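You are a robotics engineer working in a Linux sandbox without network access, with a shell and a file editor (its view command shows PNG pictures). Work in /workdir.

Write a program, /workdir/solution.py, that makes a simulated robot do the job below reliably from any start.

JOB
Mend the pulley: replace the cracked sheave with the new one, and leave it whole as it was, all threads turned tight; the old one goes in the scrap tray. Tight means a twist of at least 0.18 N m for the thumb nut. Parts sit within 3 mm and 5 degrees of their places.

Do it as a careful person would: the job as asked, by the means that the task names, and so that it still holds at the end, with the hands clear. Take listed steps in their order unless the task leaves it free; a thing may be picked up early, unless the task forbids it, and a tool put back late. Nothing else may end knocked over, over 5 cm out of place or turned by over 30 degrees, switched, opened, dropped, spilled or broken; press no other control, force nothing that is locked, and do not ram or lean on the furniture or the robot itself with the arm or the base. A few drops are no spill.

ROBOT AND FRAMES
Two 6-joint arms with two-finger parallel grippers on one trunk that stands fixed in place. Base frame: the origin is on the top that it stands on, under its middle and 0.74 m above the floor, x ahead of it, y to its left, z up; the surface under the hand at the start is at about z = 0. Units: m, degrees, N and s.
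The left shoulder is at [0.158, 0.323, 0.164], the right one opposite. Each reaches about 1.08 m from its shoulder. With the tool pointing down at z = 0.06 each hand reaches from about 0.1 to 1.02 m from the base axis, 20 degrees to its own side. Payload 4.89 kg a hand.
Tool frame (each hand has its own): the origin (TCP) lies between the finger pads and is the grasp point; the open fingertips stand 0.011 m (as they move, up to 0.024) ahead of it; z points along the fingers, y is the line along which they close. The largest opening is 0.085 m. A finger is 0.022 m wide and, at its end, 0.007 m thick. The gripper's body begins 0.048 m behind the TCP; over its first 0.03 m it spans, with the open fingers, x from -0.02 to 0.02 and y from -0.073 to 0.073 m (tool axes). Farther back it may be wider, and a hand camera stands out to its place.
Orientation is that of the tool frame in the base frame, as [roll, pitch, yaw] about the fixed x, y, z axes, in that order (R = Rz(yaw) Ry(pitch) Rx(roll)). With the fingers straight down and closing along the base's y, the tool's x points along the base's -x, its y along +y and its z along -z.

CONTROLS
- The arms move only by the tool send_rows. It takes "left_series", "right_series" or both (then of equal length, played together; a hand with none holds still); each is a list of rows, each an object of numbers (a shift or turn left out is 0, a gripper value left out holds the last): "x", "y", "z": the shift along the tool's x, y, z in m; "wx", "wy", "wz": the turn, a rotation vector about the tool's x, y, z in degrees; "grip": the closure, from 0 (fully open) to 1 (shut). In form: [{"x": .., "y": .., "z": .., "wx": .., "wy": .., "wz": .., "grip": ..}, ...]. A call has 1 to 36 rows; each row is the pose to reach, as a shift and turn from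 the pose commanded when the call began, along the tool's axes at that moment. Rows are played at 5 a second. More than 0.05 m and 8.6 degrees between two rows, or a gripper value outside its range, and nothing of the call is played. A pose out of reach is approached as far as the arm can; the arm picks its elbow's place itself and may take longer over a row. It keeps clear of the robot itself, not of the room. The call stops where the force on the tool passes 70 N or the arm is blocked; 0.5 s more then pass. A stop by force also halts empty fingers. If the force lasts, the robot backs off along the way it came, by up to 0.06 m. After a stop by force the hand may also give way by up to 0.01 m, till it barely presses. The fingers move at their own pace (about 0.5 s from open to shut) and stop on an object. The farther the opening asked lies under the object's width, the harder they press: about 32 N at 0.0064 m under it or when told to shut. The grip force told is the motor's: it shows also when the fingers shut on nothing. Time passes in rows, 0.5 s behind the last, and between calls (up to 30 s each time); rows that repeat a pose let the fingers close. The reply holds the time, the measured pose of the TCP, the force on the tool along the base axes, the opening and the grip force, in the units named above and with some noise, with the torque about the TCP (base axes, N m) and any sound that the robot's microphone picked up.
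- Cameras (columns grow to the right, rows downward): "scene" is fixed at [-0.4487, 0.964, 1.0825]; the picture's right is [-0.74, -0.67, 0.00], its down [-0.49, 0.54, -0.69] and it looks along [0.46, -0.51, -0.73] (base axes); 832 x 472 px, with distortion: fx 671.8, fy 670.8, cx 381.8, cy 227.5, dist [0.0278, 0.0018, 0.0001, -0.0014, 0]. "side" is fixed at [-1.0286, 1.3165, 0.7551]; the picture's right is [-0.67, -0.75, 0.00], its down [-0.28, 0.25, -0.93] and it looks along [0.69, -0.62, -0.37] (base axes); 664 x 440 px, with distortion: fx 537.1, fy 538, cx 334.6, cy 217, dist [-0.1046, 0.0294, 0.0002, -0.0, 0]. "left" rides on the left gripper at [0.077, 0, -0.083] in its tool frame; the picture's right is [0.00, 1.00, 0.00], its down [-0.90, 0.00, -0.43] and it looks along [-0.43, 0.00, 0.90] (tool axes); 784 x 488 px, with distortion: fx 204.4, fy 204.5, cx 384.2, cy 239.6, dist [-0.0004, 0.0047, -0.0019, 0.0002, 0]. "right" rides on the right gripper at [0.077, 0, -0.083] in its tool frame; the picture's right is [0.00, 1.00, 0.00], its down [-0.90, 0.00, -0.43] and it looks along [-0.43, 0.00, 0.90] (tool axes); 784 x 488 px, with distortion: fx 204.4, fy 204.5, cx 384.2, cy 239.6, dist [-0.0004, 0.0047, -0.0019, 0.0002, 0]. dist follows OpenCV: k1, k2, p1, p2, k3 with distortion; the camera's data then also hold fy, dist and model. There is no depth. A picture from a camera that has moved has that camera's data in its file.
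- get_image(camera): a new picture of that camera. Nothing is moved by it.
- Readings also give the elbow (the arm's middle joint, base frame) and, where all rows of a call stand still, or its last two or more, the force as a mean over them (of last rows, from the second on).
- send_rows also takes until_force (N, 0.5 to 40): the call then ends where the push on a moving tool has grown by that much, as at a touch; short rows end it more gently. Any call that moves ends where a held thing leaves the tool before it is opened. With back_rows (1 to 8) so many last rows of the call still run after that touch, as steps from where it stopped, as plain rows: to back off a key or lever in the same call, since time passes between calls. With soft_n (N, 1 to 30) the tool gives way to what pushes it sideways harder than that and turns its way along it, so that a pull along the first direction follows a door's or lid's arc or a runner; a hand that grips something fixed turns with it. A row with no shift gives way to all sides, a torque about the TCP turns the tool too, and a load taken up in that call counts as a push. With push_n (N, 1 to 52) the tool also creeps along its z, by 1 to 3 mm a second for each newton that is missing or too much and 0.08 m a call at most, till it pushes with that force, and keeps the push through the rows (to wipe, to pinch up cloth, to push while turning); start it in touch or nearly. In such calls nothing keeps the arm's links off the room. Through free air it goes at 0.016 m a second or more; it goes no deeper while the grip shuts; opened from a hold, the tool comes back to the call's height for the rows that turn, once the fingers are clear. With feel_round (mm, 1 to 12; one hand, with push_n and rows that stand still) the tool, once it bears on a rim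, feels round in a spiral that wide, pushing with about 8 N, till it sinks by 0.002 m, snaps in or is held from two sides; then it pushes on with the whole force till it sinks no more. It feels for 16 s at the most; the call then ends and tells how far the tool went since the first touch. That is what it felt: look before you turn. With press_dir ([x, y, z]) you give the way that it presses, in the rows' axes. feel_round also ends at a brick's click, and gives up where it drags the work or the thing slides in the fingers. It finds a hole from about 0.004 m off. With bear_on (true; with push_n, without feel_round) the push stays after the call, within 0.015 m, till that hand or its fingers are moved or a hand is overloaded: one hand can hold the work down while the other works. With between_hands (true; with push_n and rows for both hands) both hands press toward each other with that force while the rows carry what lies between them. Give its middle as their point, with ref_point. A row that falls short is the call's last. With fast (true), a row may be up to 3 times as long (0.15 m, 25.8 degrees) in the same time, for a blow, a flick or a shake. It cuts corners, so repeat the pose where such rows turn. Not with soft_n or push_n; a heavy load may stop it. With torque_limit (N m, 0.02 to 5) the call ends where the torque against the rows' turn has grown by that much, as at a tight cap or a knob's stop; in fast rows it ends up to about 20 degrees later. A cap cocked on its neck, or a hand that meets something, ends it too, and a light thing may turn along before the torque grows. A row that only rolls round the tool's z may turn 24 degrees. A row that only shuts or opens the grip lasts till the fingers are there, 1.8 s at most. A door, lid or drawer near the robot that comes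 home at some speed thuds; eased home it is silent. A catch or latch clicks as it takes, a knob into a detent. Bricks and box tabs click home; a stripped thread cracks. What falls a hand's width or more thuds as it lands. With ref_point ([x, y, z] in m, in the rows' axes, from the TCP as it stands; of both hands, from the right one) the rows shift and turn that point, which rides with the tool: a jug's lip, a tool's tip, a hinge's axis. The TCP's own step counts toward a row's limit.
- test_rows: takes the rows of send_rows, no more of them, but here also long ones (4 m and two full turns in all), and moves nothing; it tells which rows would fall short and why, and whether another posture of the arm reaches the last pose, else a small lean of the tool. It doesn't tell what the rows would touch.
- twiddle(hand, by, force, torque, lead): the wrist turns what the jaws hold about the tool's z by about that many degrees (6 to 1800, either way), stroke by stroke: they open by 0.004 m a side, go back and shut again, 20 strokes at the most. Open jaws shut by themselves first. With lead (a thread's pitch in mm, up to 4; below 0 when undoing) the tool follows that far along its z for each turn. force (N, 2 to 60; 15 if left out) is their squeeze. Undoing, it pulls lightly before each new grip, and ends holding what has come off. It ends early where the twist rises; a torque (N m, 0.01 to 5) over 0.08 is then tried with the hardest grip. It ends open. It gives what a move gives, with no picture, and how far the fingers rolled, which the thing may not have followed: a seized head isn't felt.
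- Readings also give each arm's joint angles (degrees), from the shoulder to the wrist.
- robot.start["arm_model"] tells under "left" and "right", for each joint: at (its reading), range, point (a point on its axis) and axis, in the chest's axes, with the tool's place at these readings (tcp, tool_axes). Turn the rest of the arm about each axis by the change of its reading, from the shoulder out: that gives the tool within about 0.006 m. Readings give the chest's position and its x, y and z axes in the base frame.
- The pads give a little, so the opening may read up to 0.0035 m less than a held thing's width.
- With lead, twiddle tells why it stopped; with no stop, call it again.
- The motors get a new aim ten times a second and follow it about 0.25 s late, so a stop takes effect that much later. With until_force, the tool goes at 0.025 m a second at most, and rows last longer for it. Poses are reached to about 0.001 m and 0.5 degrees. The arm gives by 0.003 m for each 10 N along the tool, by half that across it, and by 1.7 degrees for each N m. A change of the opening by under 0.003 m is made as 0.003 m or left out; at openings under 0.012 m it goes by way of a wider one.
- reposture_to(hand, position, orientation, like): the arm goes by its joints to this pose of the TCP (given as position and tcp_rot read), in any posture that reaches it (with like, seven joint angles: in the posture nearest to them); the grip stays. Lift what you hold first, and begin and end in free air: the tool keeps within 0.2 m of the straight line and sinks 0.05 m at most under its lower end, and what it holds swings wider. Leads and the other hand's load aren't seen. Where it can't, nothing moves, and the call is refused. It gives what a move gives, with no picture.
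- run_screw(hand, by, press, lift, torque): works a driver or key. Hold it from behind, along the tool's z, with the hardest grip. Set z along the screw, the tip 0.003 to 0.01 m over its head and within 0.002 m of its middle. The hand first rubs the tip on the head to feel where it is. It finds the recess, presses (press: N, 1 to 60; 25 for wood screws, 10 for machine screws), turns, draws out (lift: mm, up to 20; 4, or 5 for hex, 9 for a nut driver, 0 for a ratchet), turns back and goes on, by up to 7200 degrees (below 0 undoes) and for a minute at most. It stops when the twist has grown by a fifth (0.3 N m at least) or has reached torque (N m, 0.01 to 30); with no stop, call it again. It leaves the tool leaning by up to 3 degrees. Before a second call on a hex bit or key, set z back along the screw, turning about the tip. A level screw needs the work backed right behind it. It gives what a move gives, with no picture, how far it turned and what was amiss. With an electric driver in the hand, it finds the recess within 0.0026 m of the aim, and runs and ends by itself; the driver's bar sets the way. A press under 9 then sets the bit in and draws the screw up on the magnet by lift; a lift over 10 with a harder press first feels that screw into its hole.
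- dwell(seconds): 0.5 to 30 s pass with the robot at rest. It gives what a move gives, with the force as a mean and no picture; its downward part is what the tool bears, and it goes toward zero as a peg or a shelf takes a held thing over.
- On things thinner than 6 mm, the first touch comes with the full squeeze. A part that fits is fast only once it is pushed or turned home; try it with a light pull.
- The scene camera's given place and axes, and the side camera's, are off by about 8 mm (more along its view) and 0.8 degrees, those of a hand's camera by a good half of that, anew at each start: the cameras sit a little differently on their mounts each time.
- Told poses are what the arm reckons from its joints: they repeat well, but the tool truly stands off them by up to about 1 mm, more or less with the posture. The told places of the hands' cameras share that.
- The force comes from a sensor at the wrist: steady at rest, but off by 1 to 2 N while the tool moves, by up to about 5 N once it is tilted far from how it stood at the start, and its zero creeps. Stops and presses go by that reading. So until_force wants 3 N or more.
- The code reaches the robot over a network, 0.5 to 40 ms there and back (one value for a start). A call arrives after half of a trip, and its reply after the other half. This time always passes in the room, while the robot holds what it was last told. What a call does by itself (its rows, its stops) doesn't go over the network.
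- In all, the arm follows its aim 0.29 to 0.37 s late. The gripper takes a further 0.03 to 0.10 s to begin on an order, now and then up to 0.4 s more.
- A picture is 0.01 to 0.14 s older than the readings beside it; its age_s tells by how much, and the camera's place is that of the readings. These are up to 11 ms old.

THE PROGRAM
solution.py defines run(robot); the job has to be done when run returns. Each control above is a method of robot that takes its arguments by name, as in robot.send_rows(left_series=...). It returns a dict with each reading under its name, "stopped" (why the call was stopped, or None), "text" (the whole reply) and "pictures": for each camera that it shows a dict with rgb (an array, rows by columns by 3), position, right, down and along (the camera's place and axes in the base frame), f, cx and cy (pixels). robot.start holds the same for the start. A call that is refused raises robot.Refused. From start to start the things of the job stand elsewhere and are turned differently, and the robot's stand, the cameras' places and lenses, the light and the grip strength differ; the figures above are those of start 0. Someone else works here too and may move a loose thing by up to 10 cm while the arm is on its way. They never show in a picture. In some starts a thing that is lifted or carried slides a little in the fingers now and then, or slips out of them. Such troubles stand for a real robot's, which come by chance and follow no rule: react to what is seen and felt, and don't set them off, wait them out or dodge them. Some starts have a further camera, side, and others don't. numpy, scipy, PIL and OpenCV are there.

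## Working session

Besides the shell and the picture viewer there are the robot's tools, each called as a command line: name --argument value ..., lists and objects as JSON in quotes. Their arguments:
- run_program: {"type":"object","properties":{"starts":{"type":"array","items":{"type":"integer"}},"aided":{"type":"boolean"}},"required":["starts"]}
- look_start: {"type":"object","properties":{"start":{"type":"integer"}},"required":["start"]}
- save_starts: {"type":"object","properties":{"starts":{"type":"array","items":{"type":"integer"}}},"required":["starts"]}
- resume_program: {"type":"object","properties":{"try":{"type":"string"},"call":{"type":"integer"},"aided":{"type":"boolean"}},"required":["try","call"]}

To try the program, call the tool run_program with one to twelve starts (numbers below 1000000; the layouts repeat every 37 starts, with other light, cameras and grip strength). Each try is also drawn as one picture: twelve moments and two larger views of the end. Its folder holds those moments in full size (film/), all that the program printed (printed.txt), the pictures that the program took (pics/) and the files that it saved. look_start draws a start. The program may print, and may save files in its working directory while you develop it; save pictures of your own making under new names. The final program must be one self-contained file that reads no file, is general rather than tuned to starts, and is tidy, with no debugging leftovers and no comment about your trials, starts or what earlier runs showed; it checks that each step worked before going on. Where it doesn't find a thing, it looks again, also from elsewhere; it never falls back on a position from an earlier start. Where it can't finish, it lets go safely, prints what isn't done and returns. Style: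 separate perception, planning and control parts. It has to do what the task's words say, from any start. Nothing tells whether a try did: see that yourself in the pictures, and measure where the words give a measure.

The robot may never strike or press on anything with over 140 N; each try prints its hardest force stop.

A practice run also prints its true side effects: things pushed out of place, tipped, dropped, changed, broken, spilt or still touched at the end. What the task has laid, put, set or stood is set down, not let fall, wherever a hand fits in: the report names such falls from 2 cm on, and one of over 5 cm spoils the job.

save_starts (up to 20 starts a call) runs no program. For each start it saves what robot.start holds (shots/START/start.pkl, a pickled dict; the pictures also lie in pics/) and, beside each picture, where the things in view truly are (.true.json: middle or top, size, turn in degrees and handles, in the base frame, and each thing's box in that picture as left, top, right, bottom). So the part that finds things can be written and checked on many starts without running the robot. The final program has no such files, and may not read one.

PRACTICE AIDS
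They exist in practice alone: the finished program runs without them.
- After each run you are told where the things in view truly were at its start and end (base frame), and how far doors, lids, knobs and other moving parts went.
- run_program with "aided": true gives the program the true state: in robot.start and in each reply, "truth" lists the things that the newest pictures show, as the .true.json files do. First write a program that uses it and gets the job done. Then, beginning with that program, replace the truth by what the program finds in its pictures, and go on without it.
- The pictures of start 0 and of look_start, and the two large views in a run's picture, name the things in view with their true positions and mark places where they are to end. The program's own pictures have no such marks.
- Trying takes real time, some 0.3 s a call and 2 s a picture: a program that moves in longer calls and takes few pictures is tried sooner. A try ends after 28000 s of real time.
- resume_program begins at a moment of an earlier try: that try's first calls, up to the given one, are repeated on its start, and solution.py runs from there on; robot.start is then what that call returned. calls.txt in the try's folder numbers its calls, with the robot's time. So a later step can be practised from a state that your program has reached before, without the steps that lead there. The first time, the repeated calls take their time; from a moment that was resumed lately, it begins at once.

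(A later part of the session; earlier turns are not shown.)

```bash
cd /workdir; cat src/c_plan.py
```

```text
# ======================================================================================
# Planning
# ======================================================================================

def beads(start, end, radius, count):
    """Balls along a line, each as x, y, z, radius."""
    points = np.linspace(*np.broadcast_arrays(start, end), count, axis=-2)
    return np.concatenate([points, np.full((*points.shape[:-1], 1), radius)], -1)


def gap_to_balls(balls, others):
    """For each row of balls its least gap to the others, which may differ from row to row."""
    a, b = balls[..., :3], np.swapaxes(others[..., :3], -1, -2)
    squares = (a * a).sum(-1, keepdims=True) + (b * b).sum(-2, keepdims=True) - 2 * a @ b
    return ((np.sqrt(np.maximum(squares, 0)) - others[..., None, :, 3]).min(-1) - balls[..., 3]).min(-1)


def gap_to_posts(balls, posts):
    """For each row of balls its least gap to upright cylinders (x, y, radius, top)."""
    aside = np.hypot(balls[..., :1] - posts[:, 0], balls[..., 1:2] - posts[:, 1]) - posts[:, 2]
    above = balls[..., 2:3] - posts[:, 3]
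    gaps = np.where((aside > 0) & (above > 0), np.hypot(aside, above), np.maximum(aside, above))
    return (gaps.min(-1) - balls[..., 3]).min(-1)


def gripper_balls(opening, load=None, grip=None):
    """The bulk of a gripper, its camera and what it holds, in the tool's frame."""
    tip = finger_tip(opening)
    balls = [(0, 0, -0.09, 0.042), (-0.035, 0, -0.1, 0.028), (0.08, 0, -0.09, 0.026), (0.05, 0, -0.11, 0.025)]
    for side in (-1, 1):
        balls += [(0, side * (0.035 + 0.2 * opening), -0.06, 0.022), (0, side * (opening / 2 + 0.012), tip - 0.045, 0.018)]
        balls += [(x, side * (opening / 2 + 0.004), tip - back, 0.006) for x in (-0.006, 0.006) for back in (0.006, 0.02)]
    if load is not None:
        rim, _ = outline(0, PLATE_HALF * load.is_plate, load.width / 2 - 0.004, 0.016)
        balls += [(*point, 0.004) for point in carry(grip, rim + 0.004 * UP)]
    return np.array(balls)


Posture = namedtuple("Posture", "tool joints sound trunk forearm wrist")


class Arm:
    """An arm's kinematics and bulk, with how it now stands and what it holds.

    A stance is the TCP's place, x and y of the tool's z axis, and the last joint's angle.
    `grip` is the pose of the held part in the tool's frame, and `caution` a further gap to
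    be kept from the robot itself.
    """

    UPPER, FORE, OFFSET, LINK, TOOL = 0.425, 0.392, 0.134, 0.1, 0.242
    # The robot keeps other links this much further from each ball of a trunk.
    KEPT_OFF = np.outer([0.016] * 4 + [0.024] * 19, (0, 0, 0, 1))
    LOWEST = np.array([-168, -90, 22, -60, 25, -170])
    HIGHEST = np.array([168, 107, 162, 267, 155, 170])

    def __init__(self, name, start):
        self.name, self.side = name, 1 if name == "right" else -1
        self.shoulder = np.add(start["chest position"], start["arm_model"][name]["point"][0])
        aside = (0.3, 0.2) if name == "right" else (-0.1, 0.41)
        self.rest = np.array([*(self.shoulder[:2] + aside), CRUISE, 0, 0, 0])
        self.stance = self.opening = self.load = self.grip = self.other = None
        self.caution = 0.0

    def solve(self, stances):
        """The elbow-up posture for each stance."""
        stances = np.atleast_2d(stances)
        z = np.column_stack([stances[:, 3:5], -np.sqrt(1 - (stances[:, 3:5] ** 2).sum(1))])
        centre = stances[:, :3] - self.TOOL * z
        out = centre - self.shoulder
        radius = np.maximum(np.hypot(out[:, 0], out[:, 1]), self.OFFSET)
        heading = np.arctan2(out[:, 1], out[:, 0]) - self.side * np.arcsin(self.OFFSET / radius)
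        ahead = np.column_stack([np.cos(heading), np.sin(heading), 0 * heading])
        lateral = self.side * np.cross(UP, ahead)
        link = self.side * np.cross(z, lateral)
        link /= np.linalg.norm(link, axis=1, keepdims=True)
        knee = centre - self.LINK * link
        wrist = knee - self.OFFSET * lateral
        forth, rise = ((wrist - self.shoulder) * ahead).sum(1), wrist[:, 2] - self.shoulder[2]
        bend = np.arccos(np.clip((forth ** 2 + rise ** 2 - self.UPPER ** 2 - self.FORE ** 2)
                                 / (2 * self.UPPER * self.FORE), -1, 1))
        lean = np.arctan2(forth, rise) - np.arctan2(self.FORE * np.sin(bend), self.UPPER + self.FORE * np.cos(bend))
        elbow = self.shoulder + self.UPPER * (np.sin(lean)[:, None] * ahead + np.cos(lean)[:, None] * UP)
        nod = lean + bend + np.arctan2(link[:, 2], (link * ahead).sum(1))
        joints = np.degrees([self.side * heading, lean, bend, nod, np.arccos((z * lateral).sum(1))]).T
        joints = np.column_stack([wrap(joints[:, 0]), joints[:, 1:], stances[:, 5]])
        sound = (radius > self.OFFSET + 0.03) & np.all((joints >= self.LOWEST) & (joints <= self.HIGHEST), 1)

        roll = np.radians(self.side * stances[:, 5:])
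        x = -np.cos(roll) * link - np.sin(roll) * np.cross(z, link)
        tool = np.tile(np.eye(4), (len(stances), 1, 1))
        tool[:, :3] = np.stack([x, np.cross(z, x), z, stances[:, :3]], -1)
        trunk = np.hstack([beads(self.shoulder - 0.1 * UP + 0 * z, self.shoulder + 0.02 * UP, 0.066, 4),
                           beads(self.shoulder + 0.05 * lateral, self.shoulder + 0.155 * lateral, 0.063, 4),
                           beads(self.shoulder + 0.138 * lateral, elbow + 0.138 * lateral, 0.057, 11),
                           beads(elbow + 0.155 * lateral, elbow, 0.065, 4)])
        joints_of_wrist = np.hstack([beads(wrist - 0.015 * lateral, knee, 0.048, 4),
                                     beads(knee - 0.015 * link, centre, 0.048, 4),
                                     beads(centre - 0.02 * z, centre + 0.12 * z, 0.045, 5)])
        return Posture(tool, joints, sound, trunk, beads(elbow, wrist, 0.046, 11), joints_of_wrist)

    def stances(self, poses):
        poses = np.reshape(poses, (-1, 4, 4))
        stances = np.column_stack([poses[:, :3, 3], poses[:, :2, 2], np.zeros(len(poses))])
        unrolled = self.solve(stances).tool
        x, y = ((poses[:, :3, 0] * unrolled[:, :3, axis]).sum(1) for axis in (0, 1))
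        stances[:, 5] = self.side * np.degrees(np.arctan2(y, x))
        return stances

    def pose(self, stance):
        return self.solve(stance).tool[0]

    def gripper(self, opening=None):
        return gripper_balls(self.opening if opening is None else opening, self.load, self.grip)

    @staticmethod
    def placed(posture, balls):
        """Balls given in the tool's frame, in the base frame."""
        centres = balls[:, :3] @ np.swapaxes(posture.tool[:, :3, :3], 1, 2) + posture.tool[:, None, :3, 3]
        return np.concatenate([centres, np.broadcast_to(balls[:, 3:], (*centres.shape[:2], 1))], -1)

    def shunned(self, posture, hand):
        """The balls that the other arm has to keep out of."""
        return np.hstack([posture.trunk + self.KEPT_OFF, np.hstack([posture.forearm, posture.wrist]) + (0, 0, 0, 0.008), hand])

    def bulk(self, stance, gripper):
        posture = self.solve(stance)
        return self.shunned(posture, self.placed(posture, gripper))[0]

    def efforts(self, stances):
        """How far it is to each stance; the base joint can't turn through its back."""
        swings = self.solve(stances).joints[:, 0] - self.solve(self.stance).joints[0, 0]
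        return effort(stances, self.stance) + 0.002 * np.abs(swings)

    def steps(self, start, end, length, degrees):
        """Stances from start (left out) to end, so close that no step is longer or turns more."""
        shares = np.linspace(0, 1, 41)
        posture = self.solve(start + shares[:, None] * (end - start))
        turns = Rotation.from_matrix(posture.tool[:, :3, :3])
        efforts = np.max([np.full(40, np.linalg.norm(end[:3] - start[:3]) / 40 / length),
                          np.degrees((turns[:-1].inv() * turns[1:]).magnitude()) / degrees,
                          np.abs(wrap(np.diff(posture.joints, axis=0))).max(1) / degrees], 0)
        total = np.append(0, np.cumsum(efforts + 1e-9))
        shares = np.interp(np.linspace(0, total[-1], int(total[-1]) + 2)[1:], total, shares)
        return start + shares[:, None] * (end - start)


def effort(a, b):
    """A measure of the way between stances, in metres."""
    change = np.subtract(a, b)
    return (np.linalg.norm(change[..., :3], axis=-1) + 0.15 * np.linalg.norm(change[..., 3:5], axis=-1)
            + 0.0003 * np.abs(change[..., 5]))


def grip_on(part, yaw, tilt=0.0, along=0.0):
    """The part's pose in the tool's frame when the pads hold it by its rim, just over its foot."""
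    axes = pointing_down(yaw, tilt)
    lowest = (0.002 if part.shape == "nut" else 0.0015) + 0.011 * abs(axes[2, 0])
    middle = max(lowest + 0.002, min(part.height, PLATE_TOP))
    reach = finger_tip(part.width) + (middle - lowest) / axes[2, 2]
    return inverse(frame((along, 0, middle) - reach * axes[:, 2], axes))


def wide_for(part):
    """The opening with which the fingers pass round a part."""
    return part.width + 0.018


CRUISE = LEAFLET_TOP + 0.075  # a TCP this high passes over all that stands on the table
OVER_PINS = MAT_TOP + STUD_TOP + 0.021  # what is this high passes over the pulley
ROOM, NEAR = 0.008, 0.003  # the gaps kept on the way and at work
SWEEP = 66  # how far a hand turns a nut in one stroke while the other hand holds the pulley

# The camera stand between the arms, as posts and as balls.
STAND_POSTS = np.array([(0, 0, 0.052, 0.047), (0.058, -0.013, 0.016, 0.112), (0.058, 0.013, 0.016, 0.112),
                        *((x, 0, 0.028, 0.112) for x in np.linspace(-0.1, 0.04, 6))])
STAND_BALLS = beads((0, 0, 0.11), (-0.17, 0, 0.82), 0.023, 30)


class Planner:
    """Chooses poses and ways that keep the arms off the room, the things and each other."""

    def __init__(self, bench, arms):
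        self.bench, (self.left, self.right) = bench, arms
        self.left.other, self.right.other = self.right, self.left
        self.fixed_posts = np.vstack([STAND_POSTS, *((*arm.shoulder[:2], 0.077, 0.03) for arm in arms)])
        # The robot keeps each hand, reckoned as wide open, out of these balls round the arms' feet.
        self.feet = np.array([(*arm.shoulder[:2], z, radius) for arm in arms for z, radius in ((0.02, 0.091), (0.064, 0.101))])
        self.open_hand = gripper_balls(0.085)
        # Till the mat is found, the room is known to be free only as far as the arms first stood.
        balls = np.vstack([arm.bulk(arm.stance, arm.gripper()) for arm in arms])
        self.first_span = (balls[:, 0] + balls[:, 3]).max() + 0.02, (balls[:, 1] - balls[:, 3]).min() - 0.05
        self.random = np.random.default_rng(0)

    # ---- Clearance -------------------------------------------------------------------

    def gap_to_leaflet(self, balls):
        x, y, z = np.moveaxis(carry(inverse(self.bench.leaflet), balls[..., :3]), -1, 0)
        face = (z * LEAFLET_LEAN - x * LEAFLET_TOP) / np.hypot(LEAFLET_LEAN, LEAFLET_TOP)
        sides = np.stack([face, z - LEAFLET_TOP, x - LEAFLET_DEPTH, np.abs(y) - LEAFLET_HALF])
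        return (sides.max(0) - 1.4 * balls[..., 3]).min(1) - 0.01

    def clearance(self, arm, stances, gripper, without=(), beside=None):
        """The least gap at each stance; `beside` is the other arm's bulk, if not as it stands."""
        posture = arm.solve(stances)
        hand = arm.placed(posture, gripper)
        whole = np.hstack([posture.trunk[:, 4:], posture.forearm, posture.wrist, hand])
        if beside is None:
            beside = arm.other.bulk(arm.other.stance, arm.other.gripper())
        own = [gap_to_balls(whole, STAND_BALLS) - 0.005, gap_to_balls(arm.shunned(posture, hand), beside) - 0.005,
               gap_to_balls(np.hstack([posture.wrist[:, 4:], hand]), posture.trunk + arm.KEPT_OFF),
               gap_to_balls(hand, posture.forearm), gap_to_balls(arm.placed(posture, self.open_hand), self.feet)]
        gaps = [np.min(own, 0) - arm.caution, (hand[:, :4, 2] - hand[:, :4, 3]).min(1) - MAT_TOP,
                gap_to_posts(np.hstack([posture.wrist, hand]), np.vstack([self.fixed_posts, self.bench.posts(without)]))]
        if self.bench.mat is None:
            front, flank = self.first_span
            gaps.append((hand[..., 2] - hand[..., 3]).min(1) - LEAFLET_TOP - 0.02)
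        else:
            front, flank = self.bench.walls
            gaps.append(self.gap_to_leaflet(whole))
        gaps += [front - (whole[..., 0] + whole[..., 3]).max(1), (whole[..., 1] - whole[..., 3]).min(1) - flank]
        return np.where(posture.sound, np.min(gaps, 0), -1.0)

    def at_rest(self, arm):
        return arm.bulk(arm.rest, self.open_hand)

    def workable(self, arm, poses, gripper, rise, without, beside=None, near=NEAR):
        """Which tool poses the hand can come down to from `rise` above them."""
        stances = arm.stances(poses)
        good = np.arange(len(stances))
        for share, margin in ((0, near), (1, ROOM), (0.33, near), (0.67, near)):
            if len(good):
                lifted = stances[good] + (0, 0, share * rise, 0, 0, 0)
                good = good[self.clearance(arm, lifted, gripper, without, beside) > margin]
        return np.isin(np.arange(len(stances)), good)

    def easiest(self, arm, poses, gripper, rise, without, costs=0.0, beside=None, near=NEAR):
        """The index of the workable tool pose that is soonest reached, or None."""
        order = np.argsort(costs + arm.efforts(arm.stances(poses)))
        for batch in np.array_split(order, len(order) // 48 + 1):
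            good = batch[self.workable(arm, np.asarray(poses)[batch], gripper, rise, without, beside, near)]
            if len(good):
                return good[0]
        return None

    # ---- Ways ------------------------------------------------------------------------

    def stopovers(self, arm, start, goal):
        """Stances by way of which a detour may lead."""
        stances = []
        for end, far in ((start, goal), (goal, start)):
            for z in (far[2], end[2] + 0.03, end[2] + 0.07, end[2] + 0.14, CRUISE):
                if z > end[2]:
                    stances += [(*end[:2], z, *end[3:]), (*end[:2], z, 0, 0, end[5]), (*end[:2], z, 0, 0, far[5])]
            for share in (0.33, 0.67):
                between = end + share * (far - end)
                stances += [(*between[:2], z, *between[3:]) for z in (end[2], end[2] + 0.03)]
        headings = arm.side * arm.solve([start, goal]).joints[:, 0]
        for _ in range(100):
            heading = self.random.uniform(headings.min() - 30, headings.max() + 30)
            place = arm.shoulder + turn("z", heading) @ (self.random.uniform(0.2, 0.55), arm.side * arm.OFFSET, 0)
            stances.append((*place[:2], self.random.uniform(0.06, 0.42), 0, 0, self.random.choice([start[5], goal[5]])))
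        return np.array(stances)

    def route(self, arm, goal, gripper):
        """Stances that lead to the goal in clear straight legs."""
        nodes = np.vstack([arm.stance, goal, self.stopovers(arm, arm.stance, goal)])
< truncated 44 characters >, nodes, gripper), ROOM)
        nodes, room = (a[(room >= ROOM) | (np.arange(len(a)) < 2)] for a in (nodes, room))

        def clear(a, b):
            """From or to a tight place a leg may be as tight, but no tighter."""
            least = max(min(room[a], room[b], ROOM) - 0.0015, -0.05)
            return (self.clearance(arm, np.linspace(nodes[a], nodes[b], 7)[1:-1], gripper).min() > least
                    and self.clearance(arm, arm.steps(nodes[a], nodes[b], 0.012, 5), gripper).min() > least)

        came, queue = {}, [(0.0, 0.0, 0, -1)]
        while queue and room[1] > 0:
            _, cost, node, before = heapq.heappop(queue)
            if node in came or before >= 0 and not clear(before, node):
                continue
            came[node] = before
            if node == 1:
                way = [1]
                while came[way[0]]:
                    way.insert(0, came[way[0]])
                return nodes[way]
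            for after in set(range(len(nodes))) - set(came):
                further = cost + effort(nodes[node], nodes[after]) + 0.02
                heapq.heappush(queue, (further + effort(nodes[after], goal), further, after, node))
        return None

    # ---- Looking ---------------------------------------------------------------------

    def viewpoints(self, arm, target, distance, tilts, without=()):
        """Stances from which the hand's camera sees the target from about that far."""
        ray = turn("y", -17) @ UP
        eye = CAMERA_MOUNT[:3, 3]
        sight = beads(eye + 0.03 * ray, eye + (distance - 0.045) * ray, 0.006, 9)
        axes = [pointing_down(yaw, tilt) for tilt in tilts for yaw in range(0, 360, 15)]
        stances = arm.stances([frame(target - spin @ (eye + distance * ray), spin) for spin in axes])
        gripper = arm.gripper(None if arm.load else 0.085)
        return stances[(self.clearance(arm, stances, gripper) > ROOM)
                       & (self.clearance(arm, stances, np.vstack([gripper, sight]), without) > 0)]

    def viewpoint(self, arm, target, distance, without=()):
        for stretch, tilts in ((1, (0,)), (1, (-15, 15, -30, 30)), (1.35, (0, -15, 15, -30, 30)), (1.8, (0, -20, 20, 35))):
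            stances = self.viewpoints(arm, target, stretch * distance, tilts, without)
            if len(stances):
                return stances[np.argmin(arm.efforts(stances))]
        return None

    def ring_of_views(self, arm, target, without):
        """Up to four viewpoints, rolled as far from each other as may be."""
        ring = np.zeros((0, 6))
        for distance, tilts in ((0.17, (0,)), (0.22, (0,)), (0.22, (0, -15, 15, -30, 30)), (0.3, (0, -20, 20, -35, 35))):
            stances = self.viewpoints(arm, target, distance, tilts, without)
            if len(stances) >= 4:
                rolls = np.linspace(max(stances[:, 5].min(), -135), min(stances[:, 5].max(), 135), 4)
                leans = np.linalg.norm(stances[:, 3:5], axis=1)
                ring = stances[[np.argmin(np.abs(stances[:, 5] - roll) + 50 * leans) for roll in rolls]]
                if np.ptp(rolls) > 150:
                    break
        return ring if not len(ring) or abs(ring[0, 5] - arm.stance[5]) < abs(ring[-1, 5] - arm.stance[5]) else ring[::-1]

    # ---- Taking and putting ----------------------------------------------------------

    def rise_for(self, part, pose, in_pulley):
        """How far over its place a part is clear of what lies round it."""
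        clear = OVER_PINS - part.heights(pose)[0]
        return clear if in_pulley else max(clear, 0.045) if part.askew else 0.045

    def seat_yaws(self, part):
        """The turns of the tool about a part in the pulley at which the fingers miss the studs."""
        offsets = (0,) if part.is_plate else range(0, 180, 15) if part.shape == "nut" else (0, -12, 12, -24, 24)
        return np.array([offset + half for offset in offsets for half in (0, 180)], float)

    def grips(self, part, pose, in_pulley, plain):
        """The grips to choose from, and what speaks against each. Plain ones are upright and in the middle."""
        if in_pulley:
            yaws = self.seat_yaws(part) - yaw_of(inverse(self.bench.pulley) @ pose)
            return np.array([grip_on(part, yaw) for yaw in yaws]), 0.003 * np.abs(wrap(yaws, 180))
        yaws = (0, 180) if part.is_plate else range(0, 360, 10)
        tilts = (0,) if plain else (0, -15, 15, -25, 25, -35, 35, -45, 45)
        alongs = (0, -0.02, 0.02, -0.035, 0.035) if part.is_plate and not plain else (0,)
        tips = box_corners((-0.011, 0.011), (-part.width / 2 - 0.007, part.width / 2 + 0.007), (finger_tip(part.width),))
        grips, costs = [], []
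        for yaw, tilt, along in itertools.product(yaws, tilts, alongs):
            grip = grip_on(part, yaw, tilt, along)
            tool = pose @ inverse(grip)
            lean = 180 - tilt_of(tool)
            if lean < 50 and (not part.askew or carry(tool, tips)[:, 2].min() > self.bench.ground(pose[:2, 3]) - 0.002):
                grips.append(grip)
                costs.append(0.01 * (abs(tilt) + lean) + 10 * abs(along) + abs(tool[2, 1]))
        return np.array(grips), np.array(costs)

    def grip(self, arm, part, pose, in_pulley, plain=False, beside=None):
        """The easiest grip on a part that lies at this pose, or None."""
        grips, costs = self.grips(part, pose, in_pulley, plain)
        if not len(grips):
            return None
        gripper = gripper_balls(wide_for(part))
        if plain and part.is_plate and not in_pulley:
            seat = self.bench.pulley @ part.seat
            costs += 10.0 * ~self.workable(arm, [seat @ inverse(g) for g in grips], gripper,
                                           self.rise_for(part, seat, True), ["pulley"], beside)
        tools, rise = np.array([pose @ inverse(g) for g in grips]), self.rise_for(part, pose, in_pulley)
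        without = ["pulley"] if in_pulley else [part, *["shroud"] * part.askew, *["lid"] * self.bench.in_tray(pose[:2, 3])]
        sights = beads(tools[:, :3] @ CAMERA_MOUNT[:, 3] + rise * UP, carry(pose, part.height * UP), NUT_RADIUS, 12)
        costs += 0.3 * (gap_to_posts(sights, np.vstack([self.fixed_posts, self.bench.posts(without)])) < 0)
        for near in (NEAR,) if plain or in_pulley else (NEAR, -0.002):
            best = self.easiest(arm, tools, gripper, rise, without, costs, beside, near)
            if best is not None:
                return grips[best]
        return None

    def turned_for(self, arm, pose, yaws, rise, without, opening, costs=0.0):
        """The pose for the held part, turned so that the tool has the easiest of these yaws."""
        held = yaw_of(arm.grip)
        poses = [pose @ flat(0, 0, 0, yaw + 180 - held) for yaw in yaws]
        best = self.easiest(arm, [p @ inverse(arm.grip) for p in poses], arm.gripper(opening), rise, without, costs)
        return None if best is None else poses[best]

    def parking(self, arm):
        """A free place near the pulley for the held part, where the right hand can take it again."""
        bench, part = self.bench, arm.load
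        spots = np.array(list(itertools.product(np.arange(0, 0.6, 0.012), np.arange(-0.42, 0.42, 0.012), [0.0])))
        posts = np.vstack([self.fixed_posts + (0, 0, 0.015, 0), bench.posts()])
        now = yaw_of(arm.pose(arm.stance) @ arm.grip)
        yaws = [now, 90 + 180 * round((now - 90) / 180), 180 * round(now / 180)] if part.is_plate else [now]
        places = []
        for yaw in yaws:
            discs = np.pad(spots, ((0, 0), (0, 1)))[:, None] + np.column_stack(
                [part.discs()[:, :3] @ turn("z", yaw).T, part.discs()[:, 3]])
            margins = bench.mat_margin(discs[..., :3])
            on_mat, off_mat = margins.min(1) > part.width / 2 + 0.006, margins.max(1) < -part.width / 2 - 0.012
            free = (on_mat | off_mat) & (gap_to_posts(discs, posts) > 0.032) & (self.gap_to_leaflet(discs) > 0.015)
            costs = np.hypot(*(spots[:, :2] - bench.pulley[:2, 3]).T) + 0.03 * off_mat + 0.0003 * abs(yaw - now)
            places += [(cost, x, y, MAT_TOP * on, yaw) for cost, (x, y, _), on in zip(costs[free], spots[free], on_mat[free])]
        for _, *place in sorted(places):
            poses = [flat(*place) @ flat(0, 0, 0, yaw) for yaw in ((0,) if part.is_plate else range(0, 360, 30))]
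            best = self.easiest(arm, [p @ inverse(arm.grip) for p in poses], arm.gripper(wide_for(part)), 0.045, ())
            if best is not None and self.grip(self.right, part, poses[best], False, True, self.at_rest(self.left)) is not None:
                return poses[best]
        return None

    def tray_place(self, arm, opening):
        """Where the held sheave can be set in the tray, if need be leaning a little from the arm."""
        tray, poses, costs = at_height(self.bench.tray, TRAY_FLOOR), [], []
        outward = np.cross(UP, tray[:3, 3] - arm.shoulder)
        for x, y, yaw, lean in itertools.product((0, -0.015, 0.015), (0, -0.015, 0.015), range(0, 360, 30), (0, 7, 14, 20)):
            level = tray @ flat(x, y, SHEAVE_RADIUS * np.sin(np.radians(lean)), yaw + 180 - yaw_of(arm.grip))
            spin = Rotation.from_rotvec(np.radians(lean) * outward / np.linalg.norm(outward)).as_matrix()
            poses.append(frame(level[:3, 3], spin @ level[:3, :3]))
            costs.append(10 * np.hypot(x, y) + 0.05 * lean)
        best = self.easiest(arm, [p @ inverse(arm.grip) for p in poses], arm.gripper(opening), 0.045, ["lid"], np.array(costs))
        return None if best is None else poses[best]

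    def side_view(self, arm, over):
        """A tool pose beside `over` from which both the held part and the pulley are seen."""
        poses = [over @ frame((x, y, z)) for z in (0, -0.03) for x, y in ((-0.04, -0.08), (-0.04, 0.08), (-0.11, 0))]
        costs = np.array([0, 0, 0.2, 0.3, 0.3, 0.5])
        best = self.easiest(arm, poses, arm.gripper(), 0.0, (), costs)
        return over if best is None else poses[best]

    # ---- Turning the nuts ------------------------------------------------------------

    def roll_range(self, nut_pose, beside=None):
        """The widest stretch of the right arm's last joint that is free over a nut."""
        arm, nut, rolls = self.right, self.bench.nuts[0], np.arange(-160, 161, 10)
        stances = np.tile(arm.stances(nut_pose @ inverse(grip_on(nut, 0))), (len(rolls), 1))
        stances[:, 5] = rolls
        free = self.workable(arm, arm.solve(stances).tool, gripper_balls(wide_for(nut)),
                             self.rise_for(nut, nut_pose, True), ["pulley"], beside)
        runs = [[roll for roll, _ in run] for ok, run in itertools.groupby(zip(rolls, free), lambda pair: pair[1]) if ok]
        widest = max(runs, key=len, default=[0])
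        return widest[0], widest[-1]

    def two_hands(self, pulley):
        """For each arm a nut and a grip on it, leaning apart, with room for a stroke; or None."""
        nuts = sorted(self.bench.nuts, key=lambda nut: -(pulley @ nut.seat)[1, 3])
        gripper, nobody = gripper_balls(wide_for(nuts[0])), np.array([[0, 0, 9.0, 0]])
        options = []
        for arm, nut in zip((self.left, self.right), nuts):
            seat, inward, found = pulley @ nut.seat, 180 * (nut.seat[0, 3] > 0), []
            for aside, tilt in itertools.product((0, -20, 20, -40, 40, -60, 60), (14, 20, 8, 26, 3)):
                grip = grip_on(nut, inward + aside, tilt)
                stroke = [seat @ flat(0, 0, 0, a) @ inverse(grip) for a in np.linspace(-SWEEP / 2, SWEEP / 2, 5)]
                if self.workable(arm, stroke, gripper, 0.035, ["pulley"], nobody).all():
                    found.append((abs(aside) + 2 * abs(tilt - 15), nut, grip, stroke))
            options.append(found)
        for pair in sorted(itertools.product(*options), key=lambda pair: pair[0][0] + pair[1][0])[:80]:
            holders = [arm.bulk(arm.stances(option[3][2]), gripper) for arm, option in zip((self.left, self.right), pair)]
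            if all(self.workable(arm, option[3], gripper, 0.035, ["pulley"], holder).all()
                   for arm, option, holder in zip((self.left, self.right), pair, holders[::-1])):
                return [option[1:3] for option in pair]
        return None

    # ---- Room to work on the pulley --------------------------------------------------

    def suits(self, pulley):
        """Whether every step of the job can be done with the pulley at this pose."""
        beside, plate = self.at_rest(self.left), self.bench.layers[1]
        poses = [pulley @ flat(0, 0, PLATE_TOP, yaw) @ inverse(grip_on(plate, 0)) for yaw in (0, 180)]
        return (self.workable(self.right, poses, gripper_balls(wide_for(plate)), OVER_PINS - PLATE_TOP, ["pulley"], beside).any()
                and all(np.ptp(self.roll_range(pulley @ nut.seat, beside)) >= 150 for nut in self.bench.nuts)
                and self.two_hands(pulley) is not None)

    def pulley_grip(self, plate, *poses):
        """A grip on the top plate that the right hand can keep with the pulley at all these poses."""
        grips = [grip_on(plate, yaw, tilt, along) for along in (0, -0.02, 0.02, -0.035, 0.035)
                 for tilt in (0, -15, 15) for yaw in (0, 180)]
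        good = np.all([self.workable(self.right, [pose @ plate.seat @ inverse(grip) for grip in grips],
                                     gripper_balls(wide_for(plate)), self.rise_for(plate, pose @ plate.seat, True), ["pulley"])
                       for pose in poses], 0)
        return grips[np.argmax(good)] if good.any() else None

    def work_place(self, plate):
        """The nearest pose on the mat that suits the job and that the pulley can be slid to."""
        bench, line = self.bench, np.arange(-0.15, 0.151, 0.015)
        posts = np.vstack([self.fixed_posts, bench.posts(["pulley"])])
        spine = [(x, 0, 0) for x in np.linspace(-EYE_X + 0.01, EYE_X - 0.01, 7)]

        def gap(pose):
            return gap_to_posts(np.column_stack([carry(pose, spine), np.full(7, PLATE_RADIUS)]), posts)

        def moved(x, y, yaw):
            return shifted(swung(bench.pulley, bench.pulley[:2, 3], yaw), (x, y, 0))

        moves = sorted(itertools.product(line, line, (0, -15, 15, -30, 30, -45, 45)),
                       key=lambda move: np.hypot(*move[:2]) + 0.001 * abs(move[2]))
        tried = 0
        for move in moves:
            pose = moved(*move)
            way = [moved(*np.multiply(move, share)) for share in (0.25, 0.5, 0.75)]
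            if (bench.mat_margin(carry(pose, spine[1:-1])).min() < PLATE_RADIUS or gap(pose) < 0.02
                    or min(map(gap, way)) < min(gap(bench.pulley), 0.01) - 0.001):
                continue
            if self.suits(pose) and self.pulley_grip(plate, bench.pulley, *way, pose) is not None:
                return pose
            if (tried := tried + 1) > 300:
                break
        return None
```

```bash
cd /workdir; cat src/d_control.py; sed -n 1,300p src/e_task.py
```

```text
# ======================================================================================
# Control
# ======================================================================================

class Mishap(Trouble):
    """Something went wrong that another look and another try may put right."""


class NoWay(Mishap):
    """No free way was found; nothing has moved."""


def ladder(*stretches):
    """Depths that go down by stretches, each given as its length and its longest step."""
    depths = [0.0]
    for length, step in stretches:
        if length > 0:
            depths += list(depths[-1] + np.linspace(0, length, int(np.ceil(length / step)) + 1)[1:])
    return depths[1:]


class Hand:
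    """Moves one arm, and keeps its model up to date with the readings."""

    def __init__(self, robot, name):
        self.robot, self.name, self.arm = robot, name, Arm(name, robot.start)
        self.mount = Body("camera", CAMERA_MOUNT, (0.004, 0.004, 0.004, 0.5, 0.5, 0.5))
        self.calibrated = False
        self.read(robot.start)
        self.aim, self.came_from = self.pose, None

    def read(self, reply):
        own = {key[len(self.name) + 1:]: value for key, value in reply.items() if key.startswith(self.name)}
        self.pose = frame(own["position"], Rotation.from_euler("xyz", own["tcp_rot"], degrees=True).as_matrix())
        self.force, self.torque = np.array(own.get("mean force", own["contact_force"])), np.array(own["ft_torque"])
        self.arm.stance = self.arm.stances(self.pose)[0]
        self.arm.opening = float(np.clip(own["opening"], 0, 0.085))

    def look(self):
        picture = self.robot.get_image(camera=self.name)["pictures"][self.name]
        return View(picture, self.pose, self.mount, self.arm.opening)

    def send(self, rows, opening=None, **options):
        """Play rows of shift and turn in degrees; True if the call was stopped."""
        series = [dict(zip(("x", "y", "z", "wx", "wy", "wz"), map(float, row))) for row in rows]
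        if opening is not None:
            series[0]["grip"] = float(np.clip(1 - opening / 0.085, 0, 1))
        try:
            reply = self.robot.send_rows(**{f"{self.name}_series": series}, **options)
        except self.robot.Refused as refusal:
            raise Mishap(f"a move of the {self.name} hand was refused: {refusal}") from refusal
        self.read(reply)
        # The commanded pose isn't told; it is reckoned, and drawn toward the measured one.
        lag = inverse(self.pose) @ self.aim @ twist(np.append(rows[-1][:3], np.radians(rows[-1][3:])))
        short = any("out of reach" in key for key in reply)
        kept = 0.0 if short or reply["stopped"] else 0.65
        self.aim = self.pose @ twist(kept * np.append(lag[:3, 3], Rotation.from_matrix(lag[:3, :3]).as_rotvec()))
        if self.arm.load is not None and not self.spans(self.arm.load):
            raise Mishap(f"the {self.arm.load.name} slipped from the fingers")
        if short:
            self.arm.caution = min(self.arm.caution + 0.007, 0.021)
            raise Mishap(f"the {self.name} hand fell short")
        return bool(reply["stopped"])

    def play(self, poses, opening=None, **options):
        """Go through these poses in one call; True if it was stopped."""
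        changes = [inverse(self.aim) @ pose for pose in poses]
        rows = [np.append(c[:3, 3], Rotation.from_matrix(c[:3, :3]).as_rotvec(degrees=True)) for c in changes]
        return self.send(rows, opening, **options)

    def go(self, stance, opening=None, pace=0.04, **options):
        """Go straight to a stance through free air."""
        self.came_from = self.arm.stances(self.aim)[0]
        poses = self.arm.solve(self.arm.steps(self.came_from, stance, pace, 7.5)).tool
        for batch in np.array_split(poses, len(poses) // 22 + 1):
            if self.play(batch, opening, **options) or np.linalg.norm(self.pose[:3, 3] - batch[-1][:3, 3]) > 0.008:
                raise Mishap(f"the {self.name} hand was stopped on its way")
        self.came_from = None

    def retreat(self):
        """Go back some of the way, if the last one wasn't gone to its end."""
        if self.came_from is not None:
            here = self.arm.stance
            self.go(here + min(1.0, 0.06 / (effort(here, self.came_from) + 1e-6)) * (self.came_from - here))

    def slide(self, pose, pace=0.02, **options):
        self.go(self.arm.stances(pose)[0], None, pace, **options)

    def rise(self, by, pace=0.015):
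        if by > 0:
            self.slide(shifted(self.aim, by * UP), pace)

    def lower(self, depths, force):
        """Go down through these depths till something is touched; True if so."""
        return self.play([shifted(self.aim, -depth * UP) for depth in depths], until_force=force)

    def wait(self):
        """Stand still, for a steady reading of the force."""
        self.send(np.zeros((3, 6)))

    def spans(self, part):
        return -0.0045 < self.arm.opening - part.width < 0.003

    def shut_on(self, part):
        """Shut the fingers; True if they stop at the part's width."""
        self.send(np.zeros((1, 6)), 0.0)
        return self.spans(part)

    def open_to(self, opening):
        self.arm.load = self.arm.grip = None
        self.send(np.zeros((1, 6)), opening)

    def roll_to(self, roll, pitch=0.0, step=23.5, **options):
        """Roll the last joint to an angle; gives the clockwise turn made.

        On a thread the hand follows its pitch and bears down, so that the work doesn't turn along.
        """
        before = self.arm.stance[5]
        degrees = self.arm.side * (roll - before)
        shares = np.linspace(0, 1, int(abs(degrees) / step) + 2)
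        rows = np.outer(shares, (0, 0, pitch * degrees / 360, 0, 0, degrees))
        self.send(np.vstack([rows + (0, 0, 0.0018, 0, 0, 0), rows[-1]]) if pitch else rows[1:], **options)
        return self.arm.side * (self.arm.stance[5] - before)

    def is_anchored(self):
        """Whether what the fingers hold resists a light pull upward."""
        self.wait()
        before = self.force[2]
        self.play([shifted(self.aim, 0.002 * UP)] * 4)
        anchored = self.force[2] - before < -1.8
        if anchored:
            self.play([shifted(self.aim, -0.002 * UP)])
        return anchored

    def swing(self, centre, degrees):
        """Turn the tool about the upright through a point."""
        angles = np.linspace(0, degrees, int(abs(degrees) / 6) + 2)[1:]
        if self.play([swung(self.aim, centre, angle) for angle in (*angles, degrees)]):
            raise Mishap(f"the {self.name} hand was stopped in its turn")

    def twist_about(self, centre):
        """The torque on the tool about the upright through a point."""
        return self.torque[2] + np.cross(self.pose[:3, 3] - centre, self.force)[2]


# ======================================================================================
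# The job
# ======================================================================================

TIGHT, TIGHT_ENOUGH = 0.30, 0.22  # the twist aimed at and the least accepted; 0.18 is asked
CLOSE, FAR = 0.17, 0.36  # how far the camera is from what it looks at


class InTheWay(Mishap):
    """On its way down to a pose, a hand has met something that wasn't known to be there."""

    def __init__(self, text, hand, pose):
        super().__init__(text)
        self.hand, self.pose = hand, pose


class Job:
    def __init__(self, robot):
        self.robot, self.bench = robot, Bench()
        self.left, self.right = self.hands = Hand(robot, "left"), Hand(robot, "right")
        self.cameras = [name for name in robot.start["pictures"] if name not in ("left", "right")]
        self.eyes = Perception(self.bench)
        self.planner = Planner(self.bench, [hand.arm for hand in self.hands])
        self.home = None

    def steps(self):
        return [("find the things", self.survey),
                ("take the pulley apart", self.take_apart),
                ("put the cracked sheave in the scrap tray", self.scrap_old_sheave),
                ("put the pulley together with the new sheave", self.put_together),
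                ("turn the thumb nuts tight", self.tighten),
                ("leave the pulley in its place and check it", self.tidy_up)]

    def retry(self, action, *arguments, tries=4):
        """Do an action, again after each mishap."""
        for hand in self.hands:
            hand.arm.caution = 0.0
        for left in reversed(range(tries)):
            try:
                return action(*arguments)
            except Mishap as mishap:
                print(f"Mishap: {mishap}.")
                self.back_off()
                if not left:
                    raise Trouble(str(mishap)) from mishap
                if isinstance(mishap, InTheWay):
                    with suppress(Mishap):
                        self.take_stock(mishap.hand, mishap.pose)

    # ---- Getting about ---------------------------------------------------------------

    def travel(self, hand, stance, opening=None):
        arm = hand.arm
        gripper = arm.gripper() if opening is None else np.vstack([arm.gripper(), arm.gripper(opening)])
        way = self.planner.route(arm, stance, gripper)
        if way is None and opening is not None:
            hand.open_to(opening)
            way = self.planner.route(arm, stance, arm.gripper())
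        if way is None:
            raise NoWay(f"the {hand.name} hand finds no free way")
        for stop in way:
            hand.go(stop, opening, 0.04 if arm.load is None else 0.03)

    def hover(self, hand, pose, rise, opening=None):
        self.travel(hand, hand.arm.stances(shifted(pose, rise * UP))[0], opening)

    def rest(self, hand):
        if effort(hand.arm.stance, hand.arm.rest) > 0.02:
            self.travel(hand, hand.arm.rest)

    def use(self, hand):
        """Make way for a hand."""
        other = self.left if hand is self.right else self.right
        try:
            self.rest(other)
        except NoWay:
            self.rest(hand)
            self.rest(other)
        return hand

    def back_off(self):
        """Let go of all that isn't carried, and come up from among the things."""
        for hand in self.hands:
            arm, part = hand.arm, hand.arm.load
            if part is not None and not hand.spans(part):
                landing = hand.pose @ arm.grip
                part.place, part.pose = "lost", flat(*landing[:2, 3], 0, yaw_of(landing))
                arm.load = arm.grip = hand.came_from = None
            if arm.load is None and hand.pose[2, 3] < OVER_PINS + 0.01:
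                hand.open_to(min(arm.opening + 0.012, 0.085))
        for action in (self.left.retreat, self.right.retreat, *(partial(self.come_up, hand) for hand in self.hands)):
            with suppress(Mishap):
                action()

    def come_up(self, hand):
        for _ in range(int((OVER_PINS + 0.032 - hand.pose[2, 3]) / 0.01)):
            if hand.pose[2, 3] > 0.06 and self.planner.clearance(hand.arm, hand.arm.stance, hand.arm.gripper())[0] > ROOM:
                break
            hand.play([shifted(hand.aim, 0.01 * UP)])

    # ---- Looking ---------------------------------------------------------------------

    def view_of(self, hand, target, distance, without=()):
        """A picture of a place by a hand's camera, or None if the hand can't look there."""
        stance = self.planner.viewpoint(hand.arm, target, distance, without)
        if stance is None:
            return None
        self.travel(hand, stance, None if hand.arm.load else 0.085)
        return hand.look()

    def fixed_views(self):
        return [View(self.robot.get_image(camera=name)["pictures"][name]) for name in self.cameras]

    def overviews(self, near):
        """Ever wider looks round a place and then all over the table: view, centre and span."""
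        busy = any(hand.arm.load for hand in self.hands)
        base = self.left.arm.shoulder[:2]
        places = [np.array(near[:2]), np.array([0.25, 0.1]), np.array([0.25, -0.2]),
                  *(base + offset for offset in ((0.22, 0), (0, -0.2), (-0.16, 0), (0.05, 0.22)))]
        for place in places:
            hand = self.left if np.linalg.norm(place - base) < 0.23 else self.right
            if not busy or hand.arm.load:
                view = self.view_of(self.use(hand), np.append(place, 0.02), FAR, ["pulley"])
                if view is not None:
                    yield view, place, 0.22

    def see_pulley(self, view, span=0.12, centre=None, also=()):
        """Look for the pulley in a view. Where someone has moved it, that is its place from then on."""
        before = self.bench.pulley
        found = self.eyes.pulley(view, before[:2, 3] if centre is None else centre, span,
                                 ON_TABLE if self.right.calibrated and view.mount is self.right.mount else ANY_HEIGHT, also)
        if found and self.home is not None and apart(before, self.bench.pulley) > 0.03:
            self.home = self.bench.pulley @ inverse(before) @ self.home
        return found

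    def find_pulley(self):
        """Look at the pulley closely, after a search if need be; gives its bodies."""
        bench, wider = self.bench, self.overviews(self.bench.pulley[:, 3])
        for _ in range(6):
            before = bench.pulley
            view = self.view_of(self.use(self.right), carry(before, (0, 0, 0.045)), CLOSE, ["pulley"])
            found = view is not None and self.see_pulley(view)
            if found and apart(before, bench.pulley) < 0.03:
                return found[0]
            if not found and not any(self.see_pulley(view, span, centre) for view, centre, span in wider):
                break
        raise Trouble("the pulley can't be found")

    def see_loose(self, hand, view, part, centre):
        if hand.calibrated:
            return self.eyes.part_anyhow(view, part, centre, 0.12)
        return self.eyes.part(view, part, centre, 0.12, ANY_HEIGHT)

    def inspect(self, part, sighting):
        """Look closely whether a part lies where it seems to; near the pulley it may lie high up."""
        bench = self.bench
        pose = flat(sighting.x, sighting.y, bench.ground((sighting.x, sighting.y)), sighting.yaw)
        target = carry(pose, (0, 0, 0.045 if apart(pose, bench.pulley) < 0.12 else part.height))
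        for hand in sorted(self.hands, key=lambda hand: hand is not (self.hand_for(part, pose) or self.right)):
            view = self.view_of(self.use(hand), target, CLOSE, [part, "pulley", "lid"])
            if view is not None:
                if self.see_loose(hand, view, part, pose[:2, 3]):
                    part.place = "loose"
                break
        return part.place == "loose"

    def take_stock(self, hand, pose):
        """Look again at the loose parts round a place where something was in the way."""
        view = self.view_of(hand, pose[:3, 3], 0.25)
        for part in self.bench.at("loose"):
            if view is not None and apart(part.pose, pose) < 0.2:
                self.see_loose(hand, view, part, part.pose[:2, 3])

    def fell_home(self, part):
        """Whether a lost part has dropped onto its place in the pulley."""
        bench, lost_at = self.bench, part.pose
        covered = any(other.seat[2, 3] > part.seat[2, 3] for other in bench.at("pulley"))
        if covered or apart(lost_at, bench.pulley @ part.seat) > 0.05:
            return False
        part.place, part.raised = "pulley", THREAD * (part.shape == "nut")
        view = self.view_of(self.use(self.right), carry(bench.pulley @ part.seat, (0, 0, part.height)), CLOSE, ["pulley"])
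        found = view is not None and self.see_pulley(view)
        if not found or found[0][part].support < 0.6:
            part.place, part.pose, part.raised = "lost", lost_at, 0.0
        return part.place == "pulley"

    def find_part(self, part, sightings=()):
        """Find a part whose place isn't known, beginning with these sightings."""
        part.place, part.askew = "lost", False
        if part.pose is not None:
            last = Sighting(1.0, *part.pose[:2, 3], yaw_of(part.pose))
            if self.fell_home(part) or self.inspect(part, last):
                return
        near = self.left.arm.shoulder + (0.22, 0, 0) if part.pose is None else part.pose[:, 3]
        further = (self.eyes.sightings(view, part, centre, span)[:2] for view, centre, span in self.overviews(near))
        vain = []
        for sighting in itertools.chain(sightings, itertools.chain.from_iterable(further)):
            if sighting.score > 0.5 and all(np.hypot(sighting.x - s.x, sighting.y - s.y) > 0.03 for s in vain):
                if self.inspect(part, sighting):
                    return
                vain.append(sighting)
        raise Trouble(f"the {part.name} can't be found")

    def find_tray(self):
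        bench = self.bench
        if bench.tray is not None:
            view = self.view_of(self.use(self.right), carry(bench.tray, (0, 0, TRAY_TOP)), 0.15, ["lid"])
            if view is not None and self.eyes.tray(view, bench.tray[:2, 3], 0.12):
                return
        if not any(self.eyes.tray(*look) for look in self.overviews((0.25, -0.2))):
            raise Trouble("the scrap tray can't be found")

    def calibrate(self, hand, part=None):
        """Learn how a hand's camera sits on its mount, from views round the pulley or a part."""
        pose = self.bench.pulley if part is None else part.pose
        findings = []
        for stance in self.planner.ring_of_views(hand.arm, carry(pose, (0, 0, 0.045 if part is None else part.height)),
                                                 [part or "pulley"]):
            self.travel(hand, stance, 0.085)
            view = hand.look()
            found = self.see_pulley(view) if part is None else self.eyes.part(view, part, pose[:2, 3], 0.12, ANY_HEIGHT)
            if found:
                findings.append((view, *found))
        hand.calibrated = len(findings) >= 3 and self.eyes.calibrate(findings)
        if not hand.calibrated:
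            raise Mishap(f"the views of the {hand.name} camera disagree")

    def survey(self):
        bench, right = self.bench, self.right
        for hand in self.hands:
            hand.rise(CRUISE - hand.pose[2, 3], 0.03)
        self.retry(self.rest, self.left)
        for place in ((0.28, 0.08), (0.36, 0.0), (0.22, -0.08)):
            self.retry(self.hover, right, frame((*place, CRUISE), pointing_down(0)), 0.0)
            view = right.look()
            if self.eyes.room([view]) and self.see_pulley(view, 0.22, bench.mat[:2, 3]):
                break
        else:
            raise Trouble("the pulley on its mat can't be found")
        self.eyes.tray(view, (bench.mat[0, 3], -0.15), 0.22)
        base = self.left.arm.shoulder[:2]
        sightings = [s for v in (view, *self.fixed_views()) for s in self.eyes.sightings(v, bench.spare, base, 0.4)[:2]]
        self.retry(self.calibrate, right)
        self.eyes.room([view])
        self.retry(self.find_pulley)
        self.home = bench.pulley
        if bench.tray is None:
            self.retry(self.find_tray)
        self.retry(self.find_part, bench.spare, sorted(sightings, reverse=True)[:3])
        self.bring(bench.spare, "loose")

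    # ---- Taking and putting ----------------------------------------------------------

    def within_easy_reach(self, part):
        planner = self.planner
        grip = planner.grip(self.right.arm, part, part.pose, False, True, planner.at_rest(self.left.arm))
        return grip is not None and not part.askew and not self.bench.in_tray(part.pose[:2, 3])

    def hand_for(self, part, pose):
        """The hand that can take a loose part there: the right one if it can."""
        for hand in (self.right, self.left):
            if self.planner.grip(hand.arm, part, pose, False, False, self.planner.at_rest(hand.arm.other)) is not None:
                return hand
        return None

    def bring(self, part, place):
        """Take a part to the "pulley", to the "tray", or to lie "loose" within easy reach."""
        for _ in range(3):
            if self.retry(self.advance, part, place, tries=6):
                return
        raise Trouble(f"the {part.name} doesn't get to its place")

    def advance(self, part, place):
        """Move a part one stage toward its place; True if it is there."""
        def arrived():
            return part.place == place and (place != "loose" or self.within_easy_reach(part))

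        if part.place == "lost":
            self.find_part(part)
        if arrived():
            return True
        if part.place != "hand":
            self.take(part)
        hand = self.left if self.left.arm.load else self.right
        plain = hand.arm.grip[2, 2] < -0.99 and abs(hand.arm.grip[0, 3]) < 0.012 and not part.askew
        if place == "loose" or hand is self.left or not plain:
            self.park(hand)
        elif place == "tray":
            self.scrap()
        else:
            self.fit_in()
        return arrived()

    def reach_for(self, part):
        """Bring a hand over a part and see from there where it is; gives the hand and its grip."""
        confirmed = False
        for _ in range(5):
            in_pulley, before = part.place == "pulley", part.pose
```

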